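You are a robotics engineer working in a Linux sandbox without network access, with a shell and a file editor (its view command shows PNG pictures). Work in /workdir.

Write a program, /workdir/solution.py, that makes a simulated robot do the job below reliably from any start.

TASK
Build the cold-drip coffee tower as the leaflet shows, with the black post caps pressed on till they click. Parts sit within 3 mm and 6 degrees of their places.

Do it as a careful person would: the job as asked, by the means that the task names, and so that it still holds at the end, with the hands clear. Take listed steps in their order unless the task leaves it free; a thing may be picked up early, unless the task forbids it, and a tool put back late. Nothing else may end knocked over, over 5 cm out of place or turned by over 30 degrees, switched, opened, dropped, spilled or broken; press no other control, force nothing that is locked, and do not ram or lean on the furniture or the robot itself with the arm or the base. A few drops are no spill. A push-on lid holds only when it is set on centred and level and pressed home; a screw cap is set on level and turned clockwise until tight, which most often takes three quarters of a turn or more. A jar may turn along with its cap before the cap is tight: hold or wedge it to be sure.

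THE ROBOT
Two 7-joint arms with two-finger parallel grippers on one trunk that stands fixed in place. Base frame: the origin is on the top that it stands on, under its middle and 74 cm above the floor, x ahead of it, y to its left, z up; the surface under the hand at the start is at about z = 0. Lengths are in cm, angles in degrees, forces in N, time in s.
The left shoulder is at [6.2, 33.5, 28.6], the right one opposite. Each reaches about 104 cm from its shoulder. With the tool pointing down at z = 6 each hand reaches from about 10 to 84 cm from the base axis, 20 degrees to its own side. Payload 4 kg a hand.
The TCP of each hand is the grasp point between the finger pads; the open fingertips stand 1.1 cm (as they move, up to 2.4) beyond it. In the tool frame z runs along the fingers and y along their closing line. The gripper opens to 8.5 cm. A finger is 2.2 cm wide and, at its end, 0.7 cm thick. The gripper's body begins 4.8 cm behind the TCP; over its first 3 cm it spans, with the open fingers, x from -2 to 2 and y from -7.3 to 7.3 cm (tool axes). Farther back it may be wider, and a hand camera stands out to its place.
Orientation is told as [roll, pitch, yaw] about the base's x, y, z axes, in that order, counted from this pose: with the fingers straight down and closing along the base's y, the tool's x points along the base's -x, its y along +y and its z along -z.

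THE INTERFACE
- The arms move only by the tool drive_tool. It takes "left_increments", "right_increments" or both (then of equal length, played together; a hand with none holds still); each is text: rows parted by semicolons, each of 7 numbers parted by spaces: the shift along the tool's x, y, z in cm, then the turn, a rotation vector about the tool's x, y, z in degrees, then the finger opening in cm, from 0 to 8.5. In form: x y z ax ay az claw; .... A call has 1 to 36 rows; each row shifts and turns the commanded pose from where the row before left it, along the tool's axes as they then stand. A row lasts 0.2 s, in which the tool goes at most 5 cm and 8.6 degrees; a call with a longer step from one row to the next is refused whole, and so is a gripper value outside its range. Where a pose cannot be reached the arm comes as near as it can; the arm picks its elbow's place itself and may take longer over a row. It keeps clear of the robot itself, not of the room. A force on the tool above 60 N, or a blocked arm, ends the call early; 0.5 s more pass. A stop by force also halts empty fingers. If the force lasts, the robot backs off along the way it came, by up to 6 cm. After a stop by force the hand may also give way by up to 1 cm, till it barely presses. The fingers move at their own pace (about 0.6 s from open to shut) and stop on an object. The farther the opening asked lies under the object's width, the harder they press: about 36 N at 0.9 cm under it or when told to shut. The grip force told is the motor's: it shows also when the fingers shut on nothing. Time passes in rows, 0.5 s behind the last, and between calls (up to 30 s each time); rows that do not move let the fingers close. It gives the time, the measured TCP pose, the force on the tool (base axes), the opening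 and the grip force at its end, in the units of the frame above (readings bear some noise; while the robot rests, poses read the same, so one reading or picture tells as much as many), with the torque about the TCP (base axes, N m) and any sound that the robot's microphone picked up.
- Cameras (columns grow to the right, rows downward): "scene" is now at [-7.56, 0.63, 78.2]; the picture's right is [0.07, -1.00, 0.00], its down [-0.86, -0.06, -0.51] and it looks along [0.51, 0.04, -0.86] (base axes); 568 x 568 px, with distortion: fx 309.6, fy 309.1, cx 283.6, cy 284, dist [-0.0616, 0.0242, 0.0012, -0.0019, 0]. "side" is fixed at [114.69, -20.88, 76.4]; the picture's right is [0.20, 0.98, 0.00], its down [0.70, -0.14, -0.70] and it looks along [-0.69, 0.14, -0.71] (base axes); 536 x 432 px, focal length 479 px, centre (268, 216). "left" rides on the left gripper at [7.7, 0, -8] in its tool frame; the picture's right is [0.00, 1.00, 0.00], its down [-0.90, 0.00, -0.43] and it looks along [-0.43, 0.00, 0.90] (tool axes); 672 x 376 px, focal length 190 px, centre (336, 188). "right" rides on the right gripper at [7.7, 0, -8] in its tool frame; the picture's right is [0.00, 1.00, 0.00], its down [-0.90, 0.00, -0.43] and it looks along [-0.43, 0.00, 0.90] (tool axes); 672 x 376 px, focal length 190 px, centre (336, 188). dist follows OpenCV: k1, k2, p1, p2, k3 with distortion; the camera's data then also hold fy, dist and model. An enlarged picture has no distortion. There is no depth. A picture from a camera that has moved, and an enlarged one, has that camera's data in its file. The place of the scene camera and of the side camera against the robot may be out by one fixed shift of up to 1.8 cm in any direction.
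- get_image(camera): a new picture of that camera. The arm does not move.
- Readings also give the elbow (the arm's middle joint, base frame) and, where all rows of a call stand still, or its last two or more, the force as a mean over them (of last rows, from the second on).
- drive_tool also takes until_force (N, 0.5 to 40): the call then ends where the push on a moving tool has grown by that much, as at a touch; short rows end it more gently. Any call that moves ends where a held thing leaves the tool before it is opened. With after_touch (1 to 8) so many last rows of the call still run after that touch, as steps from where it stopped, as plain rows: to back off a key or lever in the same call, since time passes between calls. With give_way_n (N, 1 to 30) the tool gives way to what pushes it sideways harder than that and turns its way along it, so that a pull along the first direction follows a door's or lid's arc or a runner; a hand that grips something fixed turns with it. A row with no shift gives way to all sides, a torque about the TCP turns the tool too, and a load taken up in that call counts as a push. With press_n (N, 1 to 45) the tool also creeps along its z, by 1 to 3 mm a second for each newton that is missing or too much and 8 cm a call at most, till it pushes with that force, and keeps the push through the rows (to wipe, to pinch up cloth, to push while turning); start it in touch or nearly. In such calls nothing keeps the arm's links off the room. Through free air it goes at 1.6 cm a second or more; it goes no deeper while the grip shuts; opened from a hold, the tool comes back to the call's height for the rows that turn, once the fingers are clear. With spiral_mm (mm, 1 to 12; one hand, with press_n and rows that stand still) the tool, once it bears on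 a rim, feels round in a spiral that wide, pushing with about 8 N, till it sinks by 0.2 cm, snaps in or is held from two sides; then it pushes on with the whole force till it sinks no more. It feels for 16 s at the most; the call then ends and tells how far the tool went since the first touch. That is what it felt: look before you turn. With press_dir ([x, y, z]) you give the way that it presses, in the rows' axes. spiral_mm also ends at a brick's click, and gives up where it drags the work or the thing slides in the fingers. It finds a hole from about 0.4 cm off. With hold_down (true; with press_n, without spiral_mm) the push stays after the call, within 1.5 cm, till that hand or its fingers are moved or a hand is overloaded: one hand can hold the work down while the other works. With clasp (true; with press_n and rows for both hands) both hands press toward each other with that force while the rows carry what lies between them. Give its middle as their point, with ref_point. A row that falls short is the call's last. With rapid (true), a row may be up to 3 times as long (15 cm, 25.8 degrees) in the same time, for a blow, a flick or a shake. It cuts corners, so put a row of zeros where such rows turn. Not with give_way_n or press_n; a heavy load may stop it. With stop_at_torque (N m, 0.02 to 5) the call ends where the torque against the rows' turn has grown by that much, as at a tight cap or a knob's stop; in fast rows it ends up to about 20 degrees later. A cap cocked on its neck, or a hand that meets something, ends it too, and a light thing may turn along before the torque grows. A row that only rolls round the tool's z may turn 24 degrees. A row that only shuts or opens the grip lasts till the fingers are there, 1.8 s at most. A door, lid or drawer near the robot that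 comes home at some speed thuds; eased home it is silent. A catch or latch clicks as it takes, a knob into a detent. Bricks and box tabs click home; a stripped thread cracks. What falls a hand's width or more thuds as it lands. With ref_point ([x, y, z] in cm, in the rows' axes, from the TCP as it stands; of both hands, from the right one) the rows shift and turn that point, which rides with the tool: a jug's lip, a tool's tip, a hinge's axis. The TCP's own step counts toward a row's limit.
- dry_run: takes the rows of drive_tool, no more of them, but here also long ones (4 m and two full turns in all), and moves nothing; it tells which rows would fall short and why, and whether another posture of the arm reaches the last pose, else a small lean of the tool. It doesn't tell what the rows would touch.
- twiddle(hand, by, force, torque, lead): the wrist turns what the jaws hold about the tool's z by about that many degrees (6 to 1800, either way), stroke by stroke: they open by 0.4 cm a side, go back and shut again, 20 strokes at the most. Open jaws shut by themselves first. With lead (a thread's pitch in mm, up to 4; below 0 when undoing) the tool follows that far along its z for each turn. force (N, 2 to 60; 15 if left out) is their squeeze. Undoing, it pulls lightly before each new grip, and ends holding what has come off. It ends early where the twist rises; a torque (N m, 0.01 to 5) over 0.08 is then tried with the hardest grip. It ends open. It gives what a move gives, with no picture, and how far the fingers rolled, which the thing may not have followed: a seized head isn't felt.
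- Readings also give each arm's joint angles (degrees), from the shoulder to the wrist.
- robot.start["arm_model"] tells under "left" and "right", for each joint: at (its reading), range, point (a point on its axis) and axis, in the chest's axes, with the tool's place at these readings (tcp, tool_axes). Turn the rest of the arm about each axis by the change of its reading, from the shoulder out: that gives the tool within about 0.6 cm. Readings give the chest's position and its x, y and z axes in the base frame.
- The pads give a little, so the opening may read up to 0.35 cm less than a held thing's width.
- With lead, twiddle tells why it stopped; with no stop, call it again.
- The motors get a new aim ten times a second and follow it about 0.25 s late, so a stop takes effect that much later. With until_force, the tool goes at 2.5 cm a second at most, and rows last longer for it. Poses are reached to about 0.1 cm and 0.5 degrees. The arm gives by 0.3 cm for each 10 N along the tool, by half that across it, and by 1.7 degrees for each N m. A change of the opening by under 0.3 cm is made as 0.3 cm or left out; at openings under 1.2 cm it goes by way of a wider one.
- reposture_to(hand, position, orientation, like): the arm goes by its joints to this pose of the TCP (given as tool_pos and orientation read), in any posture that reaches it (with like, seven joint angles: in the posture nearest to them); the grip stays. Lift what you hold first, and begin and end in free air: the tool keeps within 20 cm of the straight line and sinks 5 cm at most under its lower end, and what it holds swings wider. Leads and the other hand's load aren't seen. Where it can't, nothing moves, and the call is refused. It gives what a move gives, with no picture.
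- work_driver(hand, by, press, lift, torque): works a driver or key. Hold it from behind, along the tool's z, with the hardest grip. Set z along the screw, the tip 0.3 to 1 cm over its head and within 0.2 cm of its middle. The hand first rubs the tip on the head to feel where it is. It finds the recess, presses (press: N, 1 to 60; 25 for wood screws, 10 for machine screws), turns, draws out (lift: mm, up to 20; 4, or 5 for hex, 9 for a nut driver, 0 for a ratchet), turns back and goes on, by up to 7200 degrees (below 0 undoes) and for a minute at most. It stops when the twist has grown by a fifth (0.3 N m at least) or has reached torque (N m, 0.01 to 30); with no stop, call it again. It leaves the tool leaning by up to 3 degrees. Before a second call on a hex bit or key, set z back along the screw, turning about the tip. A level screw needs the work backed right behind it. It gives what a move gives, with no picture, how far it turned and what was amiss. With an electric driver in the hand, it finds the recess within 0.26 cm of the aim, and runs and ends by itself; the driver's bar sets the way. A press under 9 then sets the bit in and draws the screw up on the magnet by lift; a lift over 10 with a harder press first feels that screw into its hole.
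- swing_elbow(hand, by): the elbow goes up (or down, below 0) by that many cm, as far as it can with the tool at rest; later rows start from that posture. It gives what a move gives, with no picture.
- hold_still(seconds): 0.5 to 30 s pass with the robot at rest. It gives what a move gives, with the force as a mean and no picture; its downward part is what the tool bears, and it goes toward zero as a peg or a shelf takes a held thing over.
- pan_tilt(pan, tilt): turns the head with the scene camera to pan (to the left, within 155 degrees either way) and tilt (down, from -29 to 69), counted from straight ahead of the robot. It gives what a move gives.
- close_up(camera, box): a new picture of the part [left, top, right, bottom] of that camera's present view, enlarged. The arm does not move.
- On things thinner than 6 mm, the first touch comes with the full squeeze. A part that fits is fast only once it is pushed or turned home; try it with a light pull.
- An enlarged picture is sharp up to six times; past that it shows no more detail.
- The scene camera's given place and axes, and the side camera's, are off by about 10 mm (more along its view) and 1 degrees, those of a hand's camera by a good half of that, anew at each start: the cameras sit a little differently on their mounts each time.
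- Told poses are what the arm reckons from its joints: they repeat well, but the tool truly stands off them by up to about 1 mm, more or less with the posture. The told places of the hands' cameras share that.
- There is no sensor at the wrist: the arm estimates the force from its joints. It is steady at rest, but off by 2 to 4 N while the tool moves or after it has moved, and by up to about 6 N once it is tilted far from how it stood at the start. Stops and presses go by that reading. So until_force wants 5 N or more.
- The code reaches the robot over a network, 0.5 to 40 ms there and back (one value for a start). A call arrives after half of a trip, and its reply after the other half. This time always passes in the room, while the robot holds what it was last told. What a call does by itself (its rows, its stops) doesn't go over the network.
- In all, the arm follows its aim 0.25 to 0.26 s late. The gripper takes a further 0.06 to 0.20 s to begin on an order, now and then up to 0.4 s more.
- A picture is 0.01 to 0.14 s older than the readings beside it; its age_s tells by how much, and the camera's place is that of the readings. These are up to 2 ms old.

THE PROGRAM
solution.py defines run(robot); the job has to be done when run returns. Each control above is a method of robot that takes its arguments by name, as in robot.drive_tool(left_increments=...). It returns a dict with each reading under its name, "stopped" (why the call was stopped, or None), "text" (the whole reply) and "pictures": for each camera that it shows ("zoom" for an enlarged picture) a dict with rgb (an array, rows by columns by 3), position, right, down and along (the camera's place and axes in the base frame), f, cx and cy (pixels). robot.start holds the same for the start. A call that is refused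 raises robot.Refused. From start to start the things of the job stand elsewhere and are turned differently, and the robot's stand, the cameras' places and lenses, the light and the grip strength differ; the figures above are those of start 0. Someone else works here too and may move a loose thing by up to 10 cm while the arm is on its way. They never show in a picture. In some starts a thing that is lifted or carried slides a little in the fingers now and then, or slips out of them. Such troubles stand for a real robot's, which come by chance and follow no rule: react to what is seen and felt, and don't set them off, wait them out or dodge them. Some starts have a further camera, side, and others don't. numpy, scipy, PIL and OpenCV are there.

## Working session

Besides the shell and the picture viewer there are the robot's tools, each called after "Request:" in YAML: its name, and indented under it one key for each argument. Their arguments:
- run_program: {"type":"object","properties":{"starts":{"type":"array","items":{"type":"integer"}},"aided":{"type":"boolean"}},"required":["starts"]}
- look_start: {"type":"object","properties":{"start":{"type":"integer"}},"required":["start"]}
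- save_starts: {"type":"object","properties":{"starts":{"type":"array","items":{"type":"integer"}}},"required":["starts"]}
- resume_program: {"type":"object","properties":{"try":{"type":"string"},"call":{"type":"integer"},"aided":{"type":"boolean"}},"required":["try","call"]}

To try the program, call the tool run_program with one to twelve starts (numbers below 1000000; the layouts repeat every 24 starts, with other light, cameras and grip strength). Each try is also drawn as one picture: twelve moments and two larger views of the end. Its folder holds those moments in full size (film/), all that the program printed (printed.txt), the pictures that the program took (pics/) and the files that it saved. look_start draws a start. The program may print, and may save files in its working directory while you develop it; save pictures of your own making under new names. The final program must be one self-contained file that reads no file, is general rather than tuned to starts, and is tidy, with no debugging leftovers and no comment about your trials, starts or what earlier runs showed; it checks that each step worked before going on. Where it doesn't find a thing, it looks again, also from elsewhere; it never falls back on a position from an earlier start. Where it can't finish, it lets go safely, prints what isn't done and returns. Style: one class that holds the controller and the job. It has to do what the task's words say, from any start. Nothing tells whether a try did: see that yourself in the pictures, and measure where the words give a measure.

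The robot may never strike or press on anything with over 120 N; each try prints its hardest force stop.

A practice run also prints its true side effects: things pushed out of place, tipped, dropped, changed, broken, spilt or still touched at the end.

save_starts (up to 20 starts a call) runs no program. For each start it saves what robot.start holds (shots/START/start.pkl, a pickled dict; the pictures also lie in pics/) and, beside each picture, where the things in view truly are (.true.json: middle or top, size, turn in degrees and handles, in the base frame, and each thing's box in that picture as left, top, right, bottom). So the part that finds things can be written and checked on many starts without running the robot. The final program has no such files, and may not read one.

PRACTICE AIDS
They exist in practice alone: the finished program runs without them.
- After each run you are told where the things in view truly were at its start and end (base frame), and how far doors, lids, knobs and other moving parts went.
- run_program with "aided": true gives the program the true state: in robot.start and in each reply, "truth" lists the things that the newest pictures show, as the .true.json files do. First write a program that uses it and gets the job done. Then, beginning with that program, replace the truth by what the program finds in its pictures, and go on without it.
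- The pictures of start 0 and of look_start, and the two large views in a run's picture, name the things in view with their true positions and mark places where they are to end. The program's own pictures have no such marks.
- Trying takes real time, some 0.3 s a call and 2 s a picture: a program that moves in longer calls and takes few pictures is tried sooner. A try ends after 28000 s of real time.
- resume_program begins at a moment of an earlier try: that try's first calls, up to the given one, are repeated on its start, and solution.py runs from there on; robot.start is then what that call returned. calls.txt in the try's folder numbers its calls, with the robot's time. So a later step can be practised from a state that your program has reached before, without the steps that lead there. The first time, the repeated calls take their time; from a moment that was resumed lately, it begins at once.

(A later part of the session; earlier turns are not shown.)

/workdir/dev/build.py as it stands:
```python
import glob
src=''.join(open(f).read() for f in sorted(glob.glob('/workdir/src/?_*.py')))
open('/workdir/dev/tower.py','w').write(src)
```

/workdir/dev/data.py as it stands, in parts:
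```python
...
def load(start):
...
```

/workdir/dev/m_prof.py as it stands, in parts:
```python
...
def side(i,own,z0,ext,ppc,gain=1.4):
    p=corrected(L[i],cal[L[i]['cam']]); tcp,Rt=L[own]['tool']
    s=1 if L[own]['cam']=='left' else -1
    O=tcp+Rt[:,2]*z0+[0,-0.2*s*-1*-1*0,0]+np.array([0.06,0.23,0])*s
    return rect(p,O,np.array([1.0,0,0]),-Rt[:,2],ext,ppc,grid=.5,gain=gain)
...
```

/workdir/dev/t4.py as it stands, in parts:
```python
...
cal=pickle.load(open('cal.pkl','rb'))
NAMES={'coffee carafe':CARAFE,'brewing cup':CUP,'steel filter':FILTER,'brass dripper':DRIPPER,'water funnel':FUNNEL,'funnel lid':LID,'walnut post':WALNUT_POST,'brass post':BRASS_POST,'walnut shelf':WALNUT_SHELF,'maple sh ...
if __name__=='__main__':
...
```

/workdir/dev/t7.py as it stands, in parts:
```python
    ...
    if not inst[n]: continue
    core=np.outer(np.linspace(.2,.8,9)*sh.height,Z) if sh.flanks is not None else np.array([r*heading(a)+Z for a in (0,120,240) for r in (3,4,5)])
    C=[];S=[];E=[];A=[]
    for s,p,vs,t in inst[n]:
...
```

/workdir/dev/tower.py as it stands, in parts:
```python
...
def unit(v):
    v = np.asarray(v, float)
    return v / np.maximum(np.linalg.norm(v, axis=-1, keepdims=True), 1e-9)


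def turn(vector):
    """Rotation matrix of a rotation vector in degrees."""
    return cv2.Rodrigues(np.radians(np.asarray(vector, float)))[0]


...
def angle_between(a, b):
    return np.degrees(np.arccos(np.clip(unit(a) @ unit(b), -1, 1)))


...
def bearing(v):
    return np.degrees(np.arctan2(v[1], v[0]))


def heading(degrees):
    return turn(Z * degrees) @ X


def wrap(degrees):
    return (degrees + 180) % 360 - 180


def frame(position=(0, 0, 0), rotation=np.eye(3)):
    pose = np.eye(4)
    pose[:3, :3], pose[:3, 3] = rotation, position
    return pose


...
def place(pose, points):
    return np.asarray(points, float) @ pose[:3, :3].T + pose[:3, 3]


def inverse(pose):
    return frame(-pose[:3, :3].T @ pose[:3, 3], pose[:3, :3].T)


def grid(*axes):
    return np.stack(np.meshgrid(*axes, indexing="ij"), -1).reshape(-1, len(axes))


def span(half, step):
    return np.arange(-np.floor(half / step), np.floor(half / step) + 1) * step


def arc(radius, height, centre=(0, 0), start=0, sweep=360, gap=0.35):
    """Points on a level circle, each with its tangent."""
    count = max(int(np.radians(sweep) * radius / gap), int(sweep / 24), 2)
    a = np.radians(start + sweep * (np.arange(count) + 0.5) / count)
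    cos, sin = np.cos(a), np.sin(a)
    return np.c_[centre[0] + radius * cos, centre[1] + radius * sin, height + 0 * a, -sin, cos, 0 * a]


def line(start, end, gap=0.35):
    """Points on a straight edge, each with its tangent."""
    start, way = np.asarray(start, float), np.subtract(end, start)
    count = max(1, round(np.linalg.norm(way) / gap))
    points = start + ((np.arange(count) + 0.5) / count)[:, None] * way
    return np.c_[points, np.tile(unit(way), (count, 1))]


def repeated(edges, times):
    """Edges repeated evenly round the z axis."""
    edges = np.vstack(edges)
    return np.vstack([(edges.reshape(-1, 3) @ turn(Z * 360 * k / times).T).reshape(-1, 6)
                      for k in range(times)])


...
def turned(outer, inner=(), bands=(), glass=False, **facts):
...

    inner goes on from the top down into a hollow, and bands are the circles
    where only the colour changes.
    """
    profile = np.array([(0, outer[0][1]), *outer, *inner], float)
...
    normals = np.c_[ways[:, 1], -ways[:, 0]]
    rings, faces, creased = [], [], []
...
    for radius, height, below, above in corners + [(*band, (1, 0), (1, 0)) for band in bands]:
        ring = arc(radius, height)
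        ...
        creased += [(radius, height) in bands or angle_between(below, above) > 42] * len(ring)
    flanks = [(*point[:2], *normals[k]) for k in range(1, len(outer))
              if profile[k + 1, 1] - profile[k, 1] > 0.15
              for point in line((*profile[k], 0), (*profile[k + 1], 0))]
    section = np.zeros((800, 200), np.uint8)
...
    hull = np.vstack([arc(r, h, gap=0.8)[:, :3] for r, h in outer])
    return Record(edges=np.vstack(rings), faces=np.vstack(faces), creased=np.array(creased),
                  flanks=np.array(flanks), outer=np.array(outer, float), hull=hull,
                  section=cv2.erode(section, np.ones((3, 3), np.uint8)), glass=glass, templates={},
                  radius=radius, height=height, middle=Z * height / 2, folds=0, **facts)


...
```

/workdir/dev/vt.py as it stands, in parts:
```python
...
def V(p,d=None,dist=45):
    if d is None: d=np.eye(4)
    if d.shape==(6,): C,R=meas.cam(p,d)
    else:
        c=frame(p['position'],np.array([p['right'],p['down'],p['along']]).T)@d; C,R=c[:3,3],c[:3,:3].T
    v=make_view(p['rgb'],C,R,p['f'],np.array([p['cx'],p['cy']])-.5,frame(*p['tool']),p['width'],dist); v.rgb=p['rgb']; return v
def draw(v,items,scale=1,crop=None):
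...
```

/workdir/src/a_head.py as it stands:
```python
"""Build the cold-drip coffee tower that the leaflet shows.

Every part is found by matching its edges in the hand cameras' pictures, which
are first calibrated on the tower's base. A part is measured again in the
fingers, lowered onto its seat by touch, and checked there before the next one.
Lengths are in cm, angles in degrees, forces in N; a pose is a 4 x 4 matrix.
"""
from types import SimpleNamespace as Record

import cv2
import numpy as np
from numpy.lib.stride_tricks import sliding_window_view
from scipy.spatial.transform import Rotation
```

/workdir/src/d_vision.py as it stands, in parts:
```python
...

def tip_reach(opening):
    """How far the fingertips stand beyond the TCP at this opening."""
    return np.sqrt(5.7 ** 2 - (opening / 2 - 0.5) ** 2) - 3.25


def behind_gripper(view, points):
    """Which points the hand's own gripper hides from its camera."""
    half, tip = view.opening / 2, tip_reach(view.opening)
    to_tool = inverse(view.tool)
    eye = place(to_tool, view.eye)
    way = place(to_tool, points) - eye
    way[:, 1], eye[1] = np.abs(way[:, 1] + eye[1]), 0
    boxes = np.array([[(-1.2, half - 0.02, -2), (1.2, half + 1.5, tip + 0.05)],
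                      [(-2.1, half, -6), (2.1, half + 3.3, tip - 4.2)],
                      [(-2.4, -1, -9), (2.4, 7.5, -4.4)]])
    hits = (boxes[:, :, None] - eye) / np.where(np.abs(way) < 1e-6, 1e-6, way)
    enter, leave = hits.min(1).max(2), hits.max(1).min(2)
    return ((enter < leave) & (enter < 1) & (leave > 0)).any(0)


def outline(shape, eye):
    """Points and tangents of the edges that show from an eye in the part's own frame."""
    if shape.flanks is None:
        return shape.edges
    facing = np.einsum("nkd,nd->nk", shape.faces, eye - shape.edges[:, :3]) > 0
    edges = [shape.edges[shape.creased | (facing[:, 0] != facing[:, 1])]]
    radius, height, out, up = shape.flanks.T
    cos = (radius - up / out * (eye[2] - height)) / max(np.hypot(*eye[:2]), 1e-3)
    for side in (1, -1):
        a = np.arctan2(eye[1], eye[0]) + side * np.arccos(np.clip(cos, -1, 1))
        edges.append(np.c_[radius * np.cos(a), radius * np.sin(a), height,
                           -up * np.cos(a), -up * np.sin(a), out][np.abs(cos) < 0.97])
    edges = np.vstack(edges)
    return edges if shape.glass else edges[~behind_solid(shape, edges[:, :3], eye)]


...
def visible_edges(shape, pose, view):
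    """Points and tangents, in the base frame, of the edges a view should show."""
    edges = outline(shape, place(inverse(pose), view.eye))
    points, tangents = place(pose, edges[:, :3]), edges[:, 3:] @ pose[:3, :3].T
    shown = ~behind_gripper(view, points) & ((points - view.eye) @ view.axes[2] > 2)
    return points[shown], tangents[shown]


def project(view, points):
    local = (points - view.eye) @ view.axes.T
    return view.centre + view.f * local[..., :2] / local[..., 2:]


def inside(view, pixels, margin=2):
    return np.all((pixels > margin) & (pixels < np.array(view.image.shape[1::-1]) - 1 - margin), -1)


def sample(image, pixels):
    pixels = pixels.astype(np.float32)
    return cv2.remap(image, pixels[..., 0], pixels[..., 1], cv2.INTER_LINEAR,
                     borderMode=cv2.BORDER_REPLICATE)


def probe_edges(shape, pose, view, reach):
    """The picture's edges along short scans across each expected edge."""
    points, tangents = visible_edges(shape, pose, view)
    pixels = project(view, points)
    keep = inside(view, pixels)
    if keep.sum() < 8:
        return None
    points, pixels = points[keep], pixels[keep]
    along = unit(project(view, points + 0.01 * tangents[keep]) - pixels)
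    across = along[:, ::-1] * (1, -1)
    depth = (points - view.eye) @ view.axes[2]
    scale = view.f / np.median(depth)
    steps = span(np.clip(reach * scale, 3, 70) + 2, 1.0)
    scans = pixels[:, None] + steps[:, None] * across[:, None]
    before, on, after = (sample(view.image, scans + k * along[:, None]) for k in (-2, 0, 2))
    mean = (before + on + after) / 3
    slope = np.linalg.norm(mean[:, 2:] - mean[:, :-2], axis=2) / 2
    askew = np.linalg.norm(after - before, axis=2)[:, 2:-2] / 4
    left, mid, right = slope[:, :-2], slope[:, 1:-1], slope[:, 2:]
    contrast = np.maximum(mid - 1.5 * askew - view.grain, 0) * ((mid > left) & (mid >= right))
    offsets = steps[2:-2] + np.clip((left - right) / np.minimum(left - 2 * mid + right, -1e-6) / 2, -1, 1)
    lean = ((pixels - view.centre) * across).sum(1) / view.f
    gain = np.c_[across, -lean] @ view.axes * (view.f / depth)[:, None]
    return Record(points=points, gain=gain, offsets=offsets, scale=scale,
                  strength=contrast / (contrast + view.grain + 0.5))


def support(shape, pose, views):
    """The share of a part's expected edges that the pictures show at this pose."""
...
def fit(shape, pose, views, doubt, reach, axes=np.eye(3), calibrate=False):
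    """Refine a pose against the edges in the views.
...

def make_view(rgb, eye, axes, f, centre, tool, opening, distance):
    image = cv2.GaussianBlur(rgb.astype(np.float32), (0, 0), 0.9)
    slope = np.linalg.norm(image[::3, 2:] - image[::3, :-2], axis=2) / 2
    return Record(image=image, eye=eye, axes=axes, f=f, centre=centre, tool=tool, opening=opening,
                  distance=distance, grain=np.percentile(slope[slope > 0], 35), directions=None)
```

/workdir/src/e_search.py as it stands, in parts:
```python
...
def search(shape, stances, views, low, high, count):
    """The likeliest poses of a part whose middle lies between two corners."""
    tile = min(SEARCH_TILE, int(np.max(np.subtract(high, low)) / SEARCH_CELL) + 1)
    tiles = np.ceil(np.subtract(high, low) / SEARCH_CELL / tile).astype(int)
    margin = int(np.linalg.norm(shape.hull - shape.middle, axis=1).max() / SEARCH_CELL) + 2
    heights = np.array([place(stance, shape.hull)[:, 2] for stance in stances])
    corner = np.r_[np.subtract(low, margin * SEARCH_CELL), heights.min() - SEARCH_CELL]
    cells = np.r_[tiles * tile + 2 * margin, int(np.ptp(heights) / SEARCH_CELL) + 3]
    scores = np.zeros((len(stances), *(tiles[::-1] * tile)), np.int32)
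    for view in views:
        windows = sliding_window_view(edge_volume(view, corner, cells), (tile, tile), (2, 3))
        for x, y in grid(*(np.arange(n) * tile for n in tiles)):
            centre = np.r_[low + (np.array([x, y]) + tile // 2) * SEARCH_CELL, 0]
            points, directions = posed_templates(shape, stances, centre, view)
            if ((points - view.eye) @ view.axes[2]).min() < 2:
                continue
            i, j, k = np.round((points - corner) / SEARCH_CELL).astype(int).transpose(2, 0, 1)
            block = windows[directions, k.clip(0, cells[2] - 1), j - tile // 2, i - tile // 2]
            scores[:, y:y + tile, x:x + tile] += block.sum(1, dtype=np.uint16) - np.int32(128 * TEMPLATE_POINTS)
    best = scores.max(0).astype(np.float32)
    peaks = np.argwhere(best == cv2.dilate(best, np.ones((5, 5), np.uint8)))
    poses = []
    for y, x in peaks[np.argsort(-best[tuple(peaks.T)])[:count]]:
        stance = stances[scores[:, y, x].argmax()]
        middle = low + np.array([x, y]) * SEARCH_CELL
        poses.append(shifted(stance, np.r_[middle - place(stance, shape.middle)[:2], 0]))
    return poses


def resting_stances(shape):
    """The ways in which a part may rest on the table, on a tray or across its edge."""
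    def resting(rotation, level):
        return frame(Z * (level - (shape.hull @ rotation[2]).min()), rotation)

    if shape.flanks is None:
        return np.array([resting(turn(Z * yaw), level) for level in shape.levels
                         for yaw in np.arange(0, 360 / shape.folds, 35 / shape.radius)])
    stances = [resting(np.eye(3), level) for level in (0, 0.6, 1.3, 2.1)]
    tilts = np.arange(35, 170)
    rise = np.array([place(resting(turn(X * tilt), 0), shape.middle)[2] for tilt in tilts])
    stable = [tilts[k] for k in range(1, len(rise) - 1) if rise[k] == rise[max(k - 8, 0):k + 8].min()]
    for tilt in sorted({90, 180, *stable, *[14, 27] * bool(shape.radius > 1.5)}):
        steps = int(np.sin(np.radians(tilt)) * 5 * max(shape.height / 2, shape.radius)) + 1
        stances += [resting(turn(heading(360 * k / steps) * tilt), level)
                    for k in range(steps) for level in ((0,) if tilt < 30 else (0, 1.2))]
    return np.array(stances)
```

View /workdir/pics/m1.png

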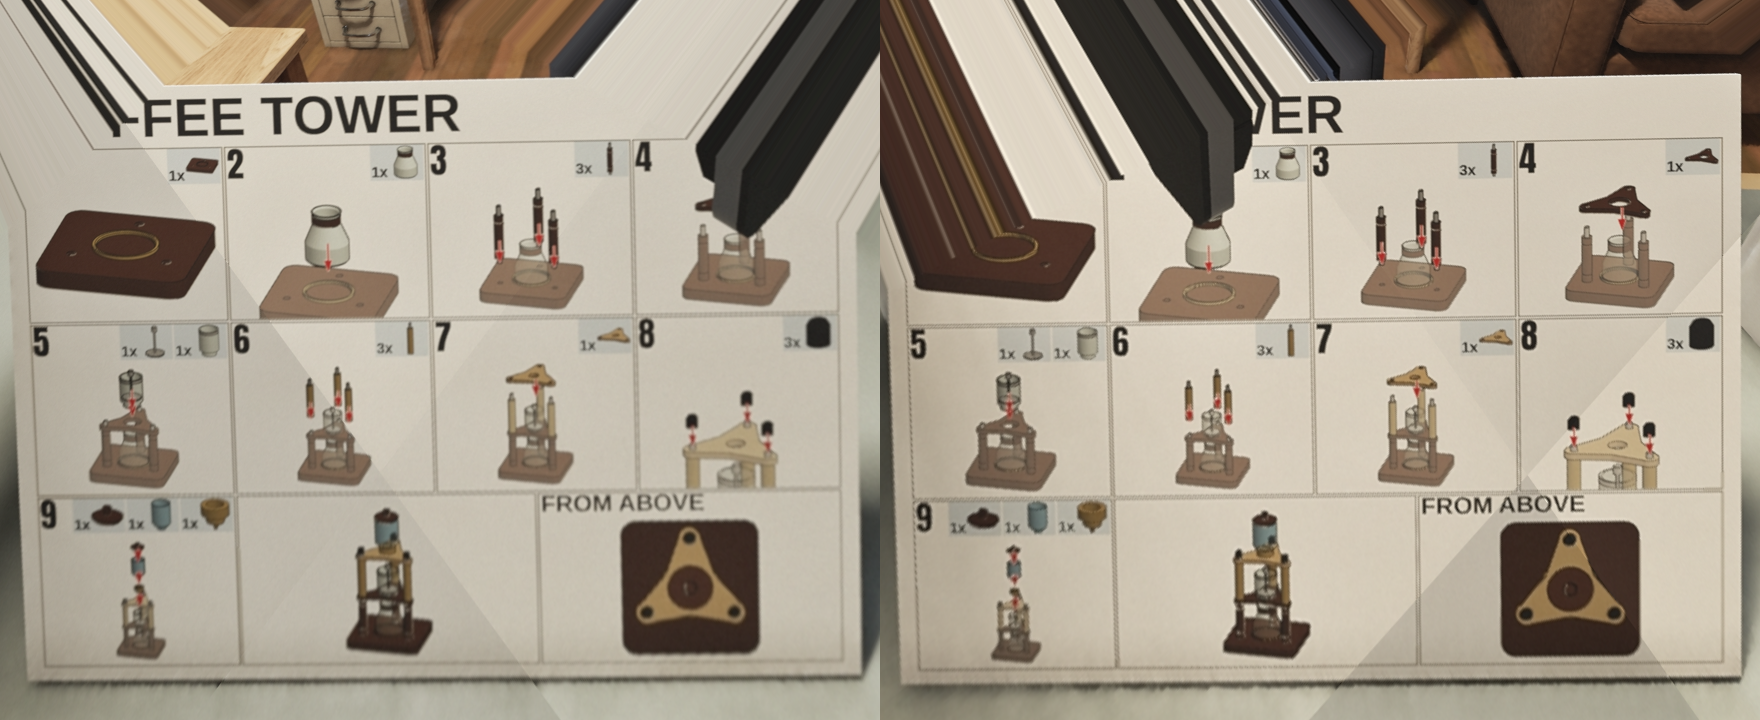

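View /workdir/pics/m2.png

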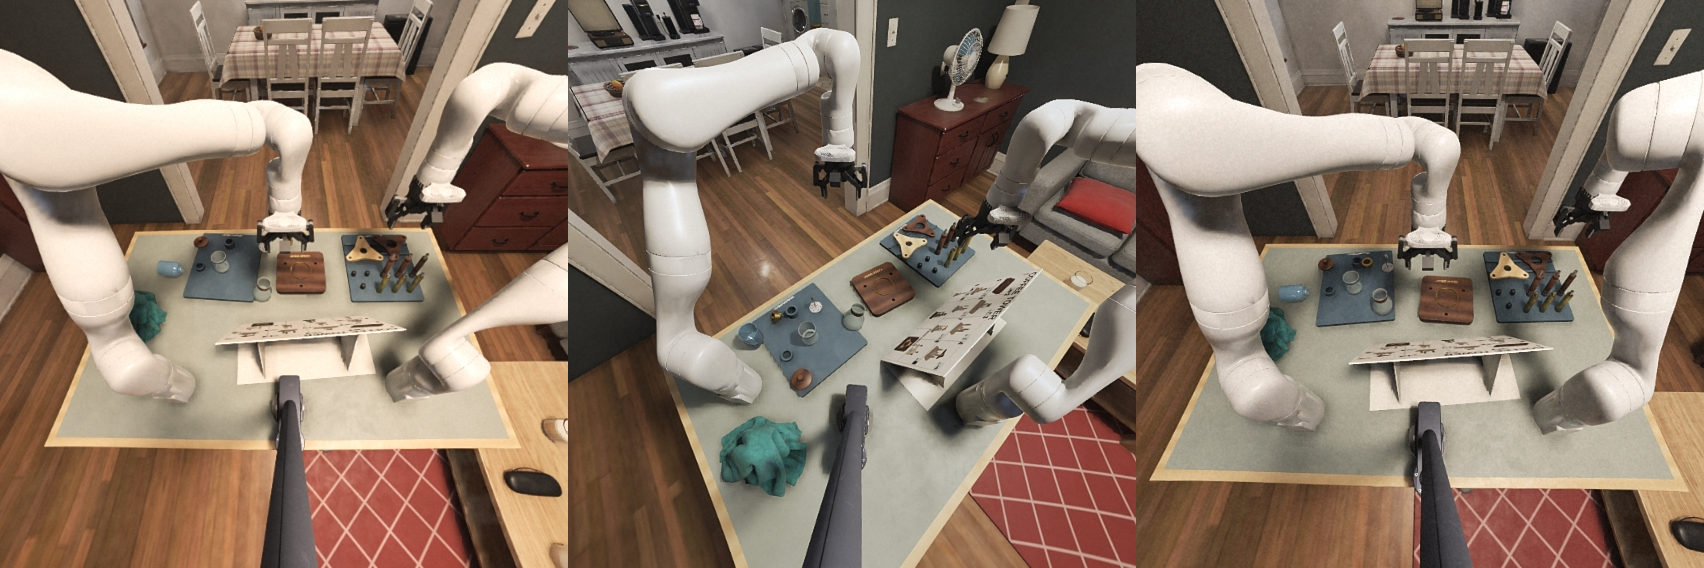

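```bash
cd /workdir; cat > src/c_shapes.py <<'EOF'
# ------------------------------------------------------------ the kit's parts
#
# A shape holds a part's edges for matching, its skin for keeping clear of it,
# its tint (log red/green, log blue/green) and its grip: the point between the
# pads, the width there, how far the fingertips may go past that point, and the
# room that the open fingers leave on each side.

SECTION_CELL = 0.02
POST_CIRCLE = 6.6
POST_PLACES = [POST_CIRCLE * heading(a) for a in (0, 120, 240)]
SHELF_NOTCH = 3.55
PAD_HALF_WIDTH = 1.1


def turned(name, tint, outer, inner=(), bands=(), glass=False, grip=None):
    """A part of revolution from its (radius, height) profile, foot first.

    inner goes on from the top down into a hollow, and bands are circles where
    only the colour changes. grip is (height, width, bite).
    """
    profile = np.array([(0, 0), *outer, *inner], float)
    profile = np.vstack([profile, (0, profile[-1, 1])])
    ways = unit(np.diff(profile, axis=0))
    normals = np.c_[ways[:, 1], -ways[:, 0]]
    rings, faces, creased = [], [], []
    corners = [(*profile[k + 1], normals[k], normals[k + 1]) for k in range(len(ways) - 1)]
    for radius, height, below, above in corners + [(*band, (1, 0), (1, 0)) for band in bands]:
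        ring = arc(radius, height)
        outward = unit(ring[:, :3] * (1, 1, 0))
        rings.append(ring)
        faces.append(np.stack([n[0] * outward + n[1] * Z for n in (below, above)], 1))
        creased += [(radius, height) in bands or angle_between(below, above) > 42] * len(ring)
    sides = [(line((*profile[k], 0), (*profile[k + 1], 0)), normals[k]) for k in range(1, len(outer))]
    flanks = [(*point[:2], *normal) for points, normal in sides if normal[0] > 0.3 for point in points]
    section = np.zeros((800, 200), np.uint8)
    cv2.fillPoly(section, [np.round(profile / SECTION_CELL).astype(np.int32)], 1)
    radius, height = profile.max(0)
    stations = [*outer, *(point[:2] for points, _ in sides for point in points[1::2])]
    return Shape(name=name, tint=tint, edges=np.vstack(rings), faces=np.vstack(faces),
                 creased=np.array(creased), flanks=np.array(flanks), glass=glass,
                 section=cv2.erode(section, np.ones((3, 3), np.uint8)),
                 skin=np.vstack([arc(r, h, gap=0.7)[:, :3] for r, h in stations]),
                 core=np.outer(np.linspace(0.2, 0.8, 9) * height, Z), radius=radius, height=height,
                 middle=Z * height / 2, folds=0, templates={},
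                 grip=Record(point=Z * grip[0], width=grip[1], bite=grip[2], room=1.0))


def board(name, tint, edges, face, core, folds=1, levels=(0,), grip=None):
    """A part that is known by the edges on its one face; face is points all over it."""
    skin = np.vstack([face, edges[::2, :3]])
    return Shape(name=name, tint=tint, edges=edges, flanks=None, core=np.array(core),
                 skin=np.vstack([skin, edges[::2, :3] * (1, 1, 0)]),
                 radius=np.hypot(*skin[:, :2].T).max(), height=skin[:, 2].max(),
                 middle=Z * skin[:, 2].max() / 2, folds=folds, levels=levels, templates={}, grip=grip)


def base_plate():
    rim = repeated([line((9, -7, 2.2), (9, 7, 2.2), 0.7), arc(2, 2.2, (7, 7), 0, 90, 0.7)], 4)
    holes = [arc(0.56, 2.2, centre, gap=0.12) for centre in POST_PLACES]
    return board("base", (0.3, -0.2), np.vstack([rim, arc(3.9, 2.6), arc(3.58, 2.6), *holes]),
                 face=grid(span(8, 1), span(8, 1), [2.2]), core=arc(5.2, 2.2, gap=3)[:, :3],
                 levels=(-1, 0, 1))


def shelf(name, tint, bore):
    """A three-lobed shelf, pinched between its bore and a notch."""
    lobe = [arc(1.35, 1, (POST_CIRCLE, 0), -90, 180), arc(0.57, 1, (POST_CIRCLE, 0))]
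    lobe += [line(SHELF_NOTCH * heading(60 * side) + Z, (POST_CIRCLE, 1.35 * side, 1)) for side in (1, -1)]
    face = repeated([line((2.8, 1.8 * t, 1), (6, 0.8 * t, 1), 0.7) for t in (-1, -0.5, 0, 0.5, 1)], 3)[:, :3]
    inner, outer = np.sqrt(bore ** 2 - PAD_HALF_WIDTH ** 2), SHELF_NOTCH + 0.2
    grip = Record(point=heading(60) * (inner + outer) / 2 + Z / 2, width=outer - inner, bite=0.4,
                  room=min(inner - 0.5, 0.9))
    return board(name, tint, np.vstack([repeated(lobe, 3), arc(bore, 1)]), face, face[::7], 3, (0, 1.2, 2), grip)


def leaflet():
    """The leaflet on its easel: a ruled sheet that leans back by 30 degrees."""
    def spot(across, up):
        return np.array([-up / 2, across, 0.4 + up * np.sqrt(0.75)])

    edges = [line(spot(-21, up), spot(21, up), 1) for up in (0, 9.3, 18, 29.7)]
    edges += [line(spot(across, 0), spot(across, 29.7), 0.5) for across in (-21, 21)]
    sheet = np.array([spot(across, up) for across, up in grid(span(21, 1.5), np.linspace(0, 29.7, 21))])
    return board("leaflet", (0.03, -0.07), np.vstack(edges), np.vstack([sheet, sheet[::2] * (1, 1, 0.5)]),
                 core=[spot(across, 9.8) for across in span(18, 3)])


LEAFLET = leaflet()
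BASE = base_plate()
CARAFE = turned(
    "carafe", (-0.04, -0.05),
    [(3.05, 0), (3.35, 0.35), (3.35, 2.85), (2.14, 5.97), (2.2, 5.97), (2.2, 7.3), (2.3, 7.82)],
    [(2.1, 7.82)], bands=[(2.2, 7.3), (3.12, 0.37)], glass=True, grip=(6.9, 4.6, 0.9))
WALNUT_POST = turned(
    "walnut post", (0.26, -0.13),
    [(0.35, 0), (0.5, 0.17), (0.5, 1.3), (1, 1.3), (1, 2.5), (0.87, 2.8), (1, 3.1), (1, 8.9),
     (0.87, 9.2), (1, 9.5), (1, 10.7), (0.5, 10.7), (0.5, 12.73), (0.35, 12.9)], grip=(8.2, 2, 0.9))
WALNUT_SHELF = shelf("walnut shelf", (0.32, -0.19), 2.15)
CUP = turned(
    "brewing cup", (-0.04, -0.03), [(1.82, 0), (2.05, 0.25), (2.05, 1.6), (2.71, 1.6), (2.71, 7.6)],
    [(2.41, 7.6), (2.41, 2.02), (1.7, 2.02), (1.7, 0.42)], bands=[(2.73, 6.8)], glass=True,
    grip=(6.2, 5.5, 1.2))
FILTER = turned(
    "steel filter", (0.01, -0.05),
    [(2.1, 0), (2.3, 0.15), (2.3, 0.45), (0.25, 0.45), (0.25, 6.05), (0.62, 6.05), (0.62, 7.1), (0.45, 7.25)],
    grip=(6.6, 1.25, 0.8))
BRASS_POST = turned(
    "brass post", (0.05, -0.33), [(1, 0), (1, 10.1), (0.5, 10.1), (0.5, 11.73), (0.35, 11.9)],
    grip=(7.6, 2, 0.9))
MAPLE_SHELF = shelf("maple shelf", (0.14, -0.28), 1.42)
CAP = turned(
    "post cap", (0.04, -0.05), [(0.9, 0), (0.9, 1.3), (0.82, 1.7), (0.6, 1.95), (0.2, 2.1)],
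    grip=(0.9, 1.8, 0.55))
DRIPPER = turned(
    "brass dripper", (0.17, -0.44),
    [(0.2, 0), (0.42, 0.8), (1.15, 1.1), (1.35, 1.4), (1.35, 2.44), (2, 2.44), (2, 3.95)],
    [(1.25, 3.95), (1.25, 2.68)], grip=(3.3, 4, 0.6))
FUNNEL = turned(
    "water funnel", (-0.24, 0.12), [(0.95, 0), (1.2, 0.2), (1.2, 1.2), (1.98, 1.2), (2.91, 2.45), (2.91, 8.7)],
    [(2.63, 8.7), (2.63, 2.55), (0.9, 1.45), (0.9, 0)], grip=(7, 5.85, 1.2))
LID = turned(
    "funnel lid", (0.34, -0.21),
    [(2.35, 0), (2.56, 0.2), (2.56, 0.7), (3, 0.7), (3, 1.2), (2.7, 1.4), (0.7, 1.4), (0.87, 2.85), (0.7, 3.15)],
    bands=[(0.87, 2.85)], grip=(2.5, 1.75, 0.8))


def leaflet_steps(base):
    """The leaflet's steps in their order.

    Each part's foot goes to a spot on the parts of earlier steps, and the last
    depth cm of its way there are inside its seat.
    """
    def step(shape, on, spot, depth):
        steps.append(Record(shape=shape, on=on, spot=spot, depth=depth, part=None, setbacks=0))
        return steps[-1]

    steps, ground = [], Record(part=base)
    step(CARAFE, [ground], 2.2 * Z, 0.4)
    walnut = [step(WALNUT_POST, [ground], spot + 0.9 * Z, 1.3) for spot in POST_PLACES]
    lower = step(WALNUT_SHELF, walnut, 10.7 * Z, 2.2)
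    cup = step(CUP, [lower], -0.6 * Z, 1.6)
    step(FILTER, [cup], 2.02 * Z, 5.6)
    brass = [step(BRASS_POST, [lower], spot + Z, 1.2) for spot in POST_PLACES]
    upper = step(MAPLE_SHELF, brass, 10.1 * Z, 1.8)
    for spot in POST_PLACES:
        step(CAP, [upper], spot + Z, 0.8)
    dripper = step(DRIPPER, [upper], -1.44 * Z, 2.44)
    funnel = step(FUNNEL, [dripper], 2.75 * Z, 1.2)
    step(LID, [funnel], 8 * Z, 0.7)
    return steps


def seat_of(step):
    """Where a step's part belongs, going by the parts that bear it."""
    spots = np.array([place(under.part.pose, step.spot) for under in step.on])
    if len(spots) == 1:
        return frame(spots[0], step.on[0].part.pose[:3, :3] if step.shape is LID else np.eye(3))
    middle = spots.mean(0)
    way = sum(turn(Z * -120 * k) @ (spot - middle) for k, spot in enumerate(spots))
    return frame(middle, turn(Z * bearing(way)))


EOF
python3 - <<'EOF'
s=open('/workdir/src/a_head.py').read()
s=s.replace("from types import SimpleNamespace as Record\n","from types import SimpleNamespace as Record\n").replace("from scipy.spatial.transform","from scipy.spatial import cKDTree\nfrom scipy.spatial.transform")
open('/workdir/src/a_head.py','w').write(s)
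s=open('/workdir/src/c_shapes.py').read().replace("return Shape(","return Record(").replace("\n                 creased=","\n                  creased=").replace("\n                 section=","\n                  section=").replace("\n                 skin=","\n                  skin=").replace("\n                 core=np.outer","\n                  core=np.outer").replace("\n                 middle=","\n                  middle=").replace("\n                 grip=Record","\n                  grip=Record").replace("\n                 radius=","\n                  radius=")
open('/workdir/src/c_shapes.py','w').write(s)
s=open('/workdir/src/e_search.py').read().replace("shape.hull","shape.skin")
s=s.replace('''def resting_stances(shape):''','''def likeness(shape, pose, views):
    """How well the pictures bear out this part at this pose, by its edges and its tint."""
    tints = []
    for view in views:
        pixels = project(view, place(pose, shape.core))
        shown = inside(view, pixels) & ~hidden(view, place(pose, shape.core))
        if shown.sum() > 2:
            red, green, blue = np.median(sample(view.image, pixels[None, shown])[0], 0) + 4
            tints.append(np.log([red / green, blue / green]))
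    miss = np.linalg.norm(np.median(tints, 0) - shape.tint) if tints else 0
    return support(shape, pose, views) * np.exp(-0.5 * (max(miss - 0.1, 0) / 0.2) ** 2)


def find(shape, stances, views, low, high, count):
    """Candidates for a part between two corners, the best first."""
    poses = [fit(shape, pose, views, (0.5, 0.5, 0.5, 6, 6, 6), 0.45)
             for pose in search(shape, stances, views, np.asarray(low), high, count)]
    found = [Record(shape=shape, pose=pose, score=likeness(shape, pose, views)) for pose in poses]
    return sorted(found, key=lambda part: -part.score)


def same_thing(part, other):
    """Whether a candidate is just the edges of a part that is known already."""
    gaps = cKDTree(place(other.pose, other.shape.skin)).query(place(part.pose, part.shape.edges[:, :3]))[0]
    apart = np.linalg.norm(place(part.pose, part.shape.middle) - place(other.pose, other.shape.middle))
    return np.mean(gaps < 0.5) > 0.45 or apart < 1.5


def resting_stances(shape):''')
open('/workdir/src/e_search.py','w').write(s)
s=open('/workdir/src/d_vision.py').read()
a=s.index('def tip_reach'); b=s.index('def outline')
s=s[:a]+'''def tip_reach(opening):
    """How far the fingertips stand beyond the TCP at this opening."""
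    return np.sqrt(5.7 ** 2 - (opening / 2 - 0.5) ** 2) - 3.25


def hand_boxes(opening):
    """Boxes round one half of the hand (y > 0): fingertip, finger, knuckle, palm, wrist, camera."""
    half, tip = opening / 2, tip_reach(opening)
    return np.array([[(-PAD_HALF_WIDTH, half, tip - 0.6), (PAD_HALF_WIDTH, half + 0.9, tip)],
                     [(-PAD_HALF_WIDTH, half, tip - 4.2), (PAD_HALF_WIDTH, half + 1.5, tip - 0.6)],
                     [(-2, half, -7.8), (2, half + 3.1, tip - 4.2)],
                     [(-2, 0, -7.8), (2, 4.5, -4.8)],
                     [(-4.8, 0, -36), (4.8, 4.8, -7.8)],
                     [(2, 0, -13), (11, 7, -6)]])


def hidden(view, points):
    """Which points are behind the camera, the hand or what the hand holds."""
    to_tool = inverse(view.tool)
    eye = place(to_tool, view.eye)
    way = place(to_tool, points) - eye
    boxes = hand_boxes(view.opening)[:4] + [[-0.1], [0.1]]
    boxes = np.vstack([boxes, boxes * (1, -1, 1)])
    hits = (boxes[:, :, None] - eye) / np.where(np.abs(way) < 1e-6, 1e-6, way)
    enter, leave = hits.min(1).max(2), hits.max(1).min(2)
    covered = ((enter < leave) & (enter < 1) & (leave > 0)).any(0)
    if view.load is not None:
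        covered |= cKDTree(unit(view.load - eye)).query(unit(way))[0] < 0.03
    return covered | ((points - view.eye) @ view.axes[2] < 2)


'''+s[b:]
s=s.replace('''    shown = ~behind_gripper(view, points) & ((points - view.eye) @ view.axes[2] > 2)
    return points[shown], tangents[shown]''','''    shown = ~hidden(view, points) & inside(view, project(view, points))
    return points[shown], tangents[shown]''')
s=s.replace('''def inside(view, pixels, margin=2):
    return np.all((pixels > margin) & (pixels < np.array(view.image.shape[1::-1]) - 1 - margin), -1)''','''def inside(view, pixels):
    return np.all((pixels > 2) & (pixels < view.size - 3), -1)''')
s=s.replace('''    pixels = project(view, points)
    keep = inside(view, pixels)
    if keep.sum() < 8:
        return None
    points, pixels = points[keep], pixels[keep]
    along = unit(project(view, points + 0.01 * tangents[keep]) - pixels)''','''    if len(points) < 8:
        return None
    pixels = project(view, points)
    along = unit(project(view, points + 0.01 * tangents) - pixels)''')
a=s.index('def make_view')
s=s[:a]+'''def make_view(camera, f, centre, size, tool, opening, load=None):
    """A camera at a pose, on a hand that may hold a load (its skin in the tool's frame)."""
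    return Record(eye=camera[:3, 3], axes=camera[:3, :3].T, f=f, centre=np.subtract(centre, 0.5),
                  size=np.array(size), tool=tool, opening=opening, load=load)


def with_picture(view, rgb, distance):
    """The view with its picture of things about that far away."""
    image = cv2.GaussianBlur(rgb.astype(np.float32), (0, 0), 0.9)
    slope = np.linalg.norm(image[::3, 2:] - image[::3, :-2], axis=2) / 2
    return Record(**vars(view), image=image, grain=np.percentile(slope, 35), distance=distance, directions=None)


'''
open('/workdir/src/d_vision.py','w').write(s)
s=open('/workdir/dev/vt.py').read()
s=s.replace("v=make_view(p['rgb'],C,R,p['f'],np.array([p['cx'],p['cy']])-.5,frame(*p['tool']),p['width'],dist)","v=with_picture(make_view(frame(C,R.T),p['f'],[p['cx'],p['cy']],p['rgb'].shape[1::-1],frame(*p['tool']),p['width']),p['rgb'],dist)")
open('/workdir/dev/vt.py','w').write(s)
EOF
cd dev; cat > t9.py <<'EOF'
from t4 import *
for s in map(int,sys.argv[1:]):
    D,T=load(s); B=[t for t in T if t['name']=='coffee tower base'][0]; o=f'{s}'
    for h in D:
        t=time.time(); raw=[V(p) for p in D[h].pans]
        c=[find(BASE,resting_stances(BASE),[v],(20,-30),(75,30),3)[0] for v in raw[1::2]]
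        o+=' | base '+' '.join('%.2f e%.1f %.0f'%(b.score,np.linalg.norm(b.pose[:2,3]-B['centre'][:2]),wrap(bearing(b.pose[:3,0])-B['yaw']-90)) for b in c)+' %.0fs'%(time.time()-t)
        t=time.time(); vs=[V(p,cal[s,h]) for p in D[h].pans]
        c=find(LEAFLET,resting_stances(LEAFLET),vs,(5,-35),(45,25),5)
        o+=' leaf %.2f/%.2f %s %.0f t%.1f %.0fs'%(c[0].score,c[1].score,c[0].pose[:3,3].round(1),bearing(c[0].pose[:3,0]),angle_between(c[0].pose[:3,2],Z),time.time()-t)
    print(o)
EOF
python3 t9.py 0 1 2 3 4 5 > /tmp/a.txt & python3 t9.py 6 7 8 9 10 11; wait; cat /tmp/a.txt
```

```text
6 | base 0.84 e1.4 -0 0.80 e1.4 -0 2s leaf 0.73/0.47 [27.2 -3.8  0.3] 4 t0.2 3s | base 0.88 e0.1 -1 0.80 e0.3 -1 2s leaf 0.77/0.50 [27.3 -3.9  0.3] 4 t0.0 3s
7 | base 0.82 e0.7 0 0.91 e0.7 1 1s leaf 0.61/0.43 [25.7 -4.2 -0.6] 1 t0.8 3s | base 0.83 e0.9 -0 0.74 e0.9 -0 1s leaf 0.72/0.48 [26.6 -3.8  0.3] 1 t0.1 3s
8 | base 0.75 e0.1 -0 0.83 e0.1 -0 1s leaf 0.65/0.49 [29.   4.5  0.3] -1 t0.1 3s | base 0.82 e1.1 -0 0.67 e1.0 -0 1s leaf 0.68/0.47 [29.   4.6  0.2] -1 t0.1 3s
9 | base 0.88 e0.8 0 0.87 e0.8 0 1s leaf 0.77/0.50 [28.  -3.2  0.2] 5 t0.1 3s | base 0.84 e0.8 0 0.75 e0.9 0 1s leaf 0.71/0.47 [28.1 -3.3  0.3] 4 t0.0 3s
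10 | base 0.79 e0.7 -0 0.84 e0.8 -0 1s leaf 0.53/0.48 [27.2 -4.4 -0.1] -5 t0.9 3s | base 0.84 e0.5 -0 0.74 e0.5 -0 1s leaf 0.54/0.51 [27.  -4.2 -0.3] -5 t1.0 3s
11 | base 0.86 e0.6 -0 0.84 e0.6 -0 1s leaf 0.75/0.46 [25.6 -4.8  0.2] -1 t0.2 3s | base 0.89 e0.3 -1 0.79 e0.5 -1 1s leaf 0.76/0.47 [25.6 -4.7  0.2] -1 t0.2 3s
0 | base 0.91 e1.3 1 0.93 e1.4 1 1s leaf 0.16/0.15 [50.6 20.  -0.3] -135 t0.8 3s | base 0.85 e1.0 -0 0.72 e1.1 -0 2s leaf 0.72/0.64 [ 32.7 -20.6   0.2] 43 t0.2 3s
1 | base 0.87 e0.6 0 0.80 e0.6 0 1s leaf 0.55/0.41 [30.4 -2.1 -0.1] -2 t0.9 3s | base 0.87 e0.6 -0 0.83 e0.6 -0 1s leaf 0.74/0.43 [30.7 -2.1  0.2] -1 t0.2 3s
2 | base 0.76 e0.3 -0 0.83 e0.2 -0 1s leaf 0.56/0.48 [29.2  1.8 -0.5] 1 t1.5 3s | base 0.86 e0.6 -1 0.75 e0.5 -1 1s leaf 0.51/0.48 [29.6  2.1 -0.1] 1 t1.0 3s
3 | base 0.88 e1.0 -0 0.85 e1.0 -0 1s leaf 0.74/0.51 [31.8 -3.9  0.2] 1 t0.2 3s | base 0.87 e0.2 -0 0.75 e0.3 -0 1s leaf 0.75/0.45 [31.7 -4.   0.2] 1 t0.2 3s
4 | base 0.83 e0.8 0 0.83 e0.8 0 1s leaf 0.60/0.52 [28.9 -4.1 -0.6] -5 t0.8 3s | base 0.84 e1.0 1 0.74 e1.0 0 1s leaf 0.54/0.48 [29.6 -3.9  0.1] -4 t2.3 3s
5 | base 0.83 e0.2 0 0.78 e0.2 0 1s leaf 0.59/0.55 [27.7 -3.8 -0.6] -7 t0.7 3s | base 0.85 e0.4 -0 0.78 e0.3 -0 1s leaf 0.73/0.46 [28.5 -3.3  0.2] -7 t0.2 3s
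```

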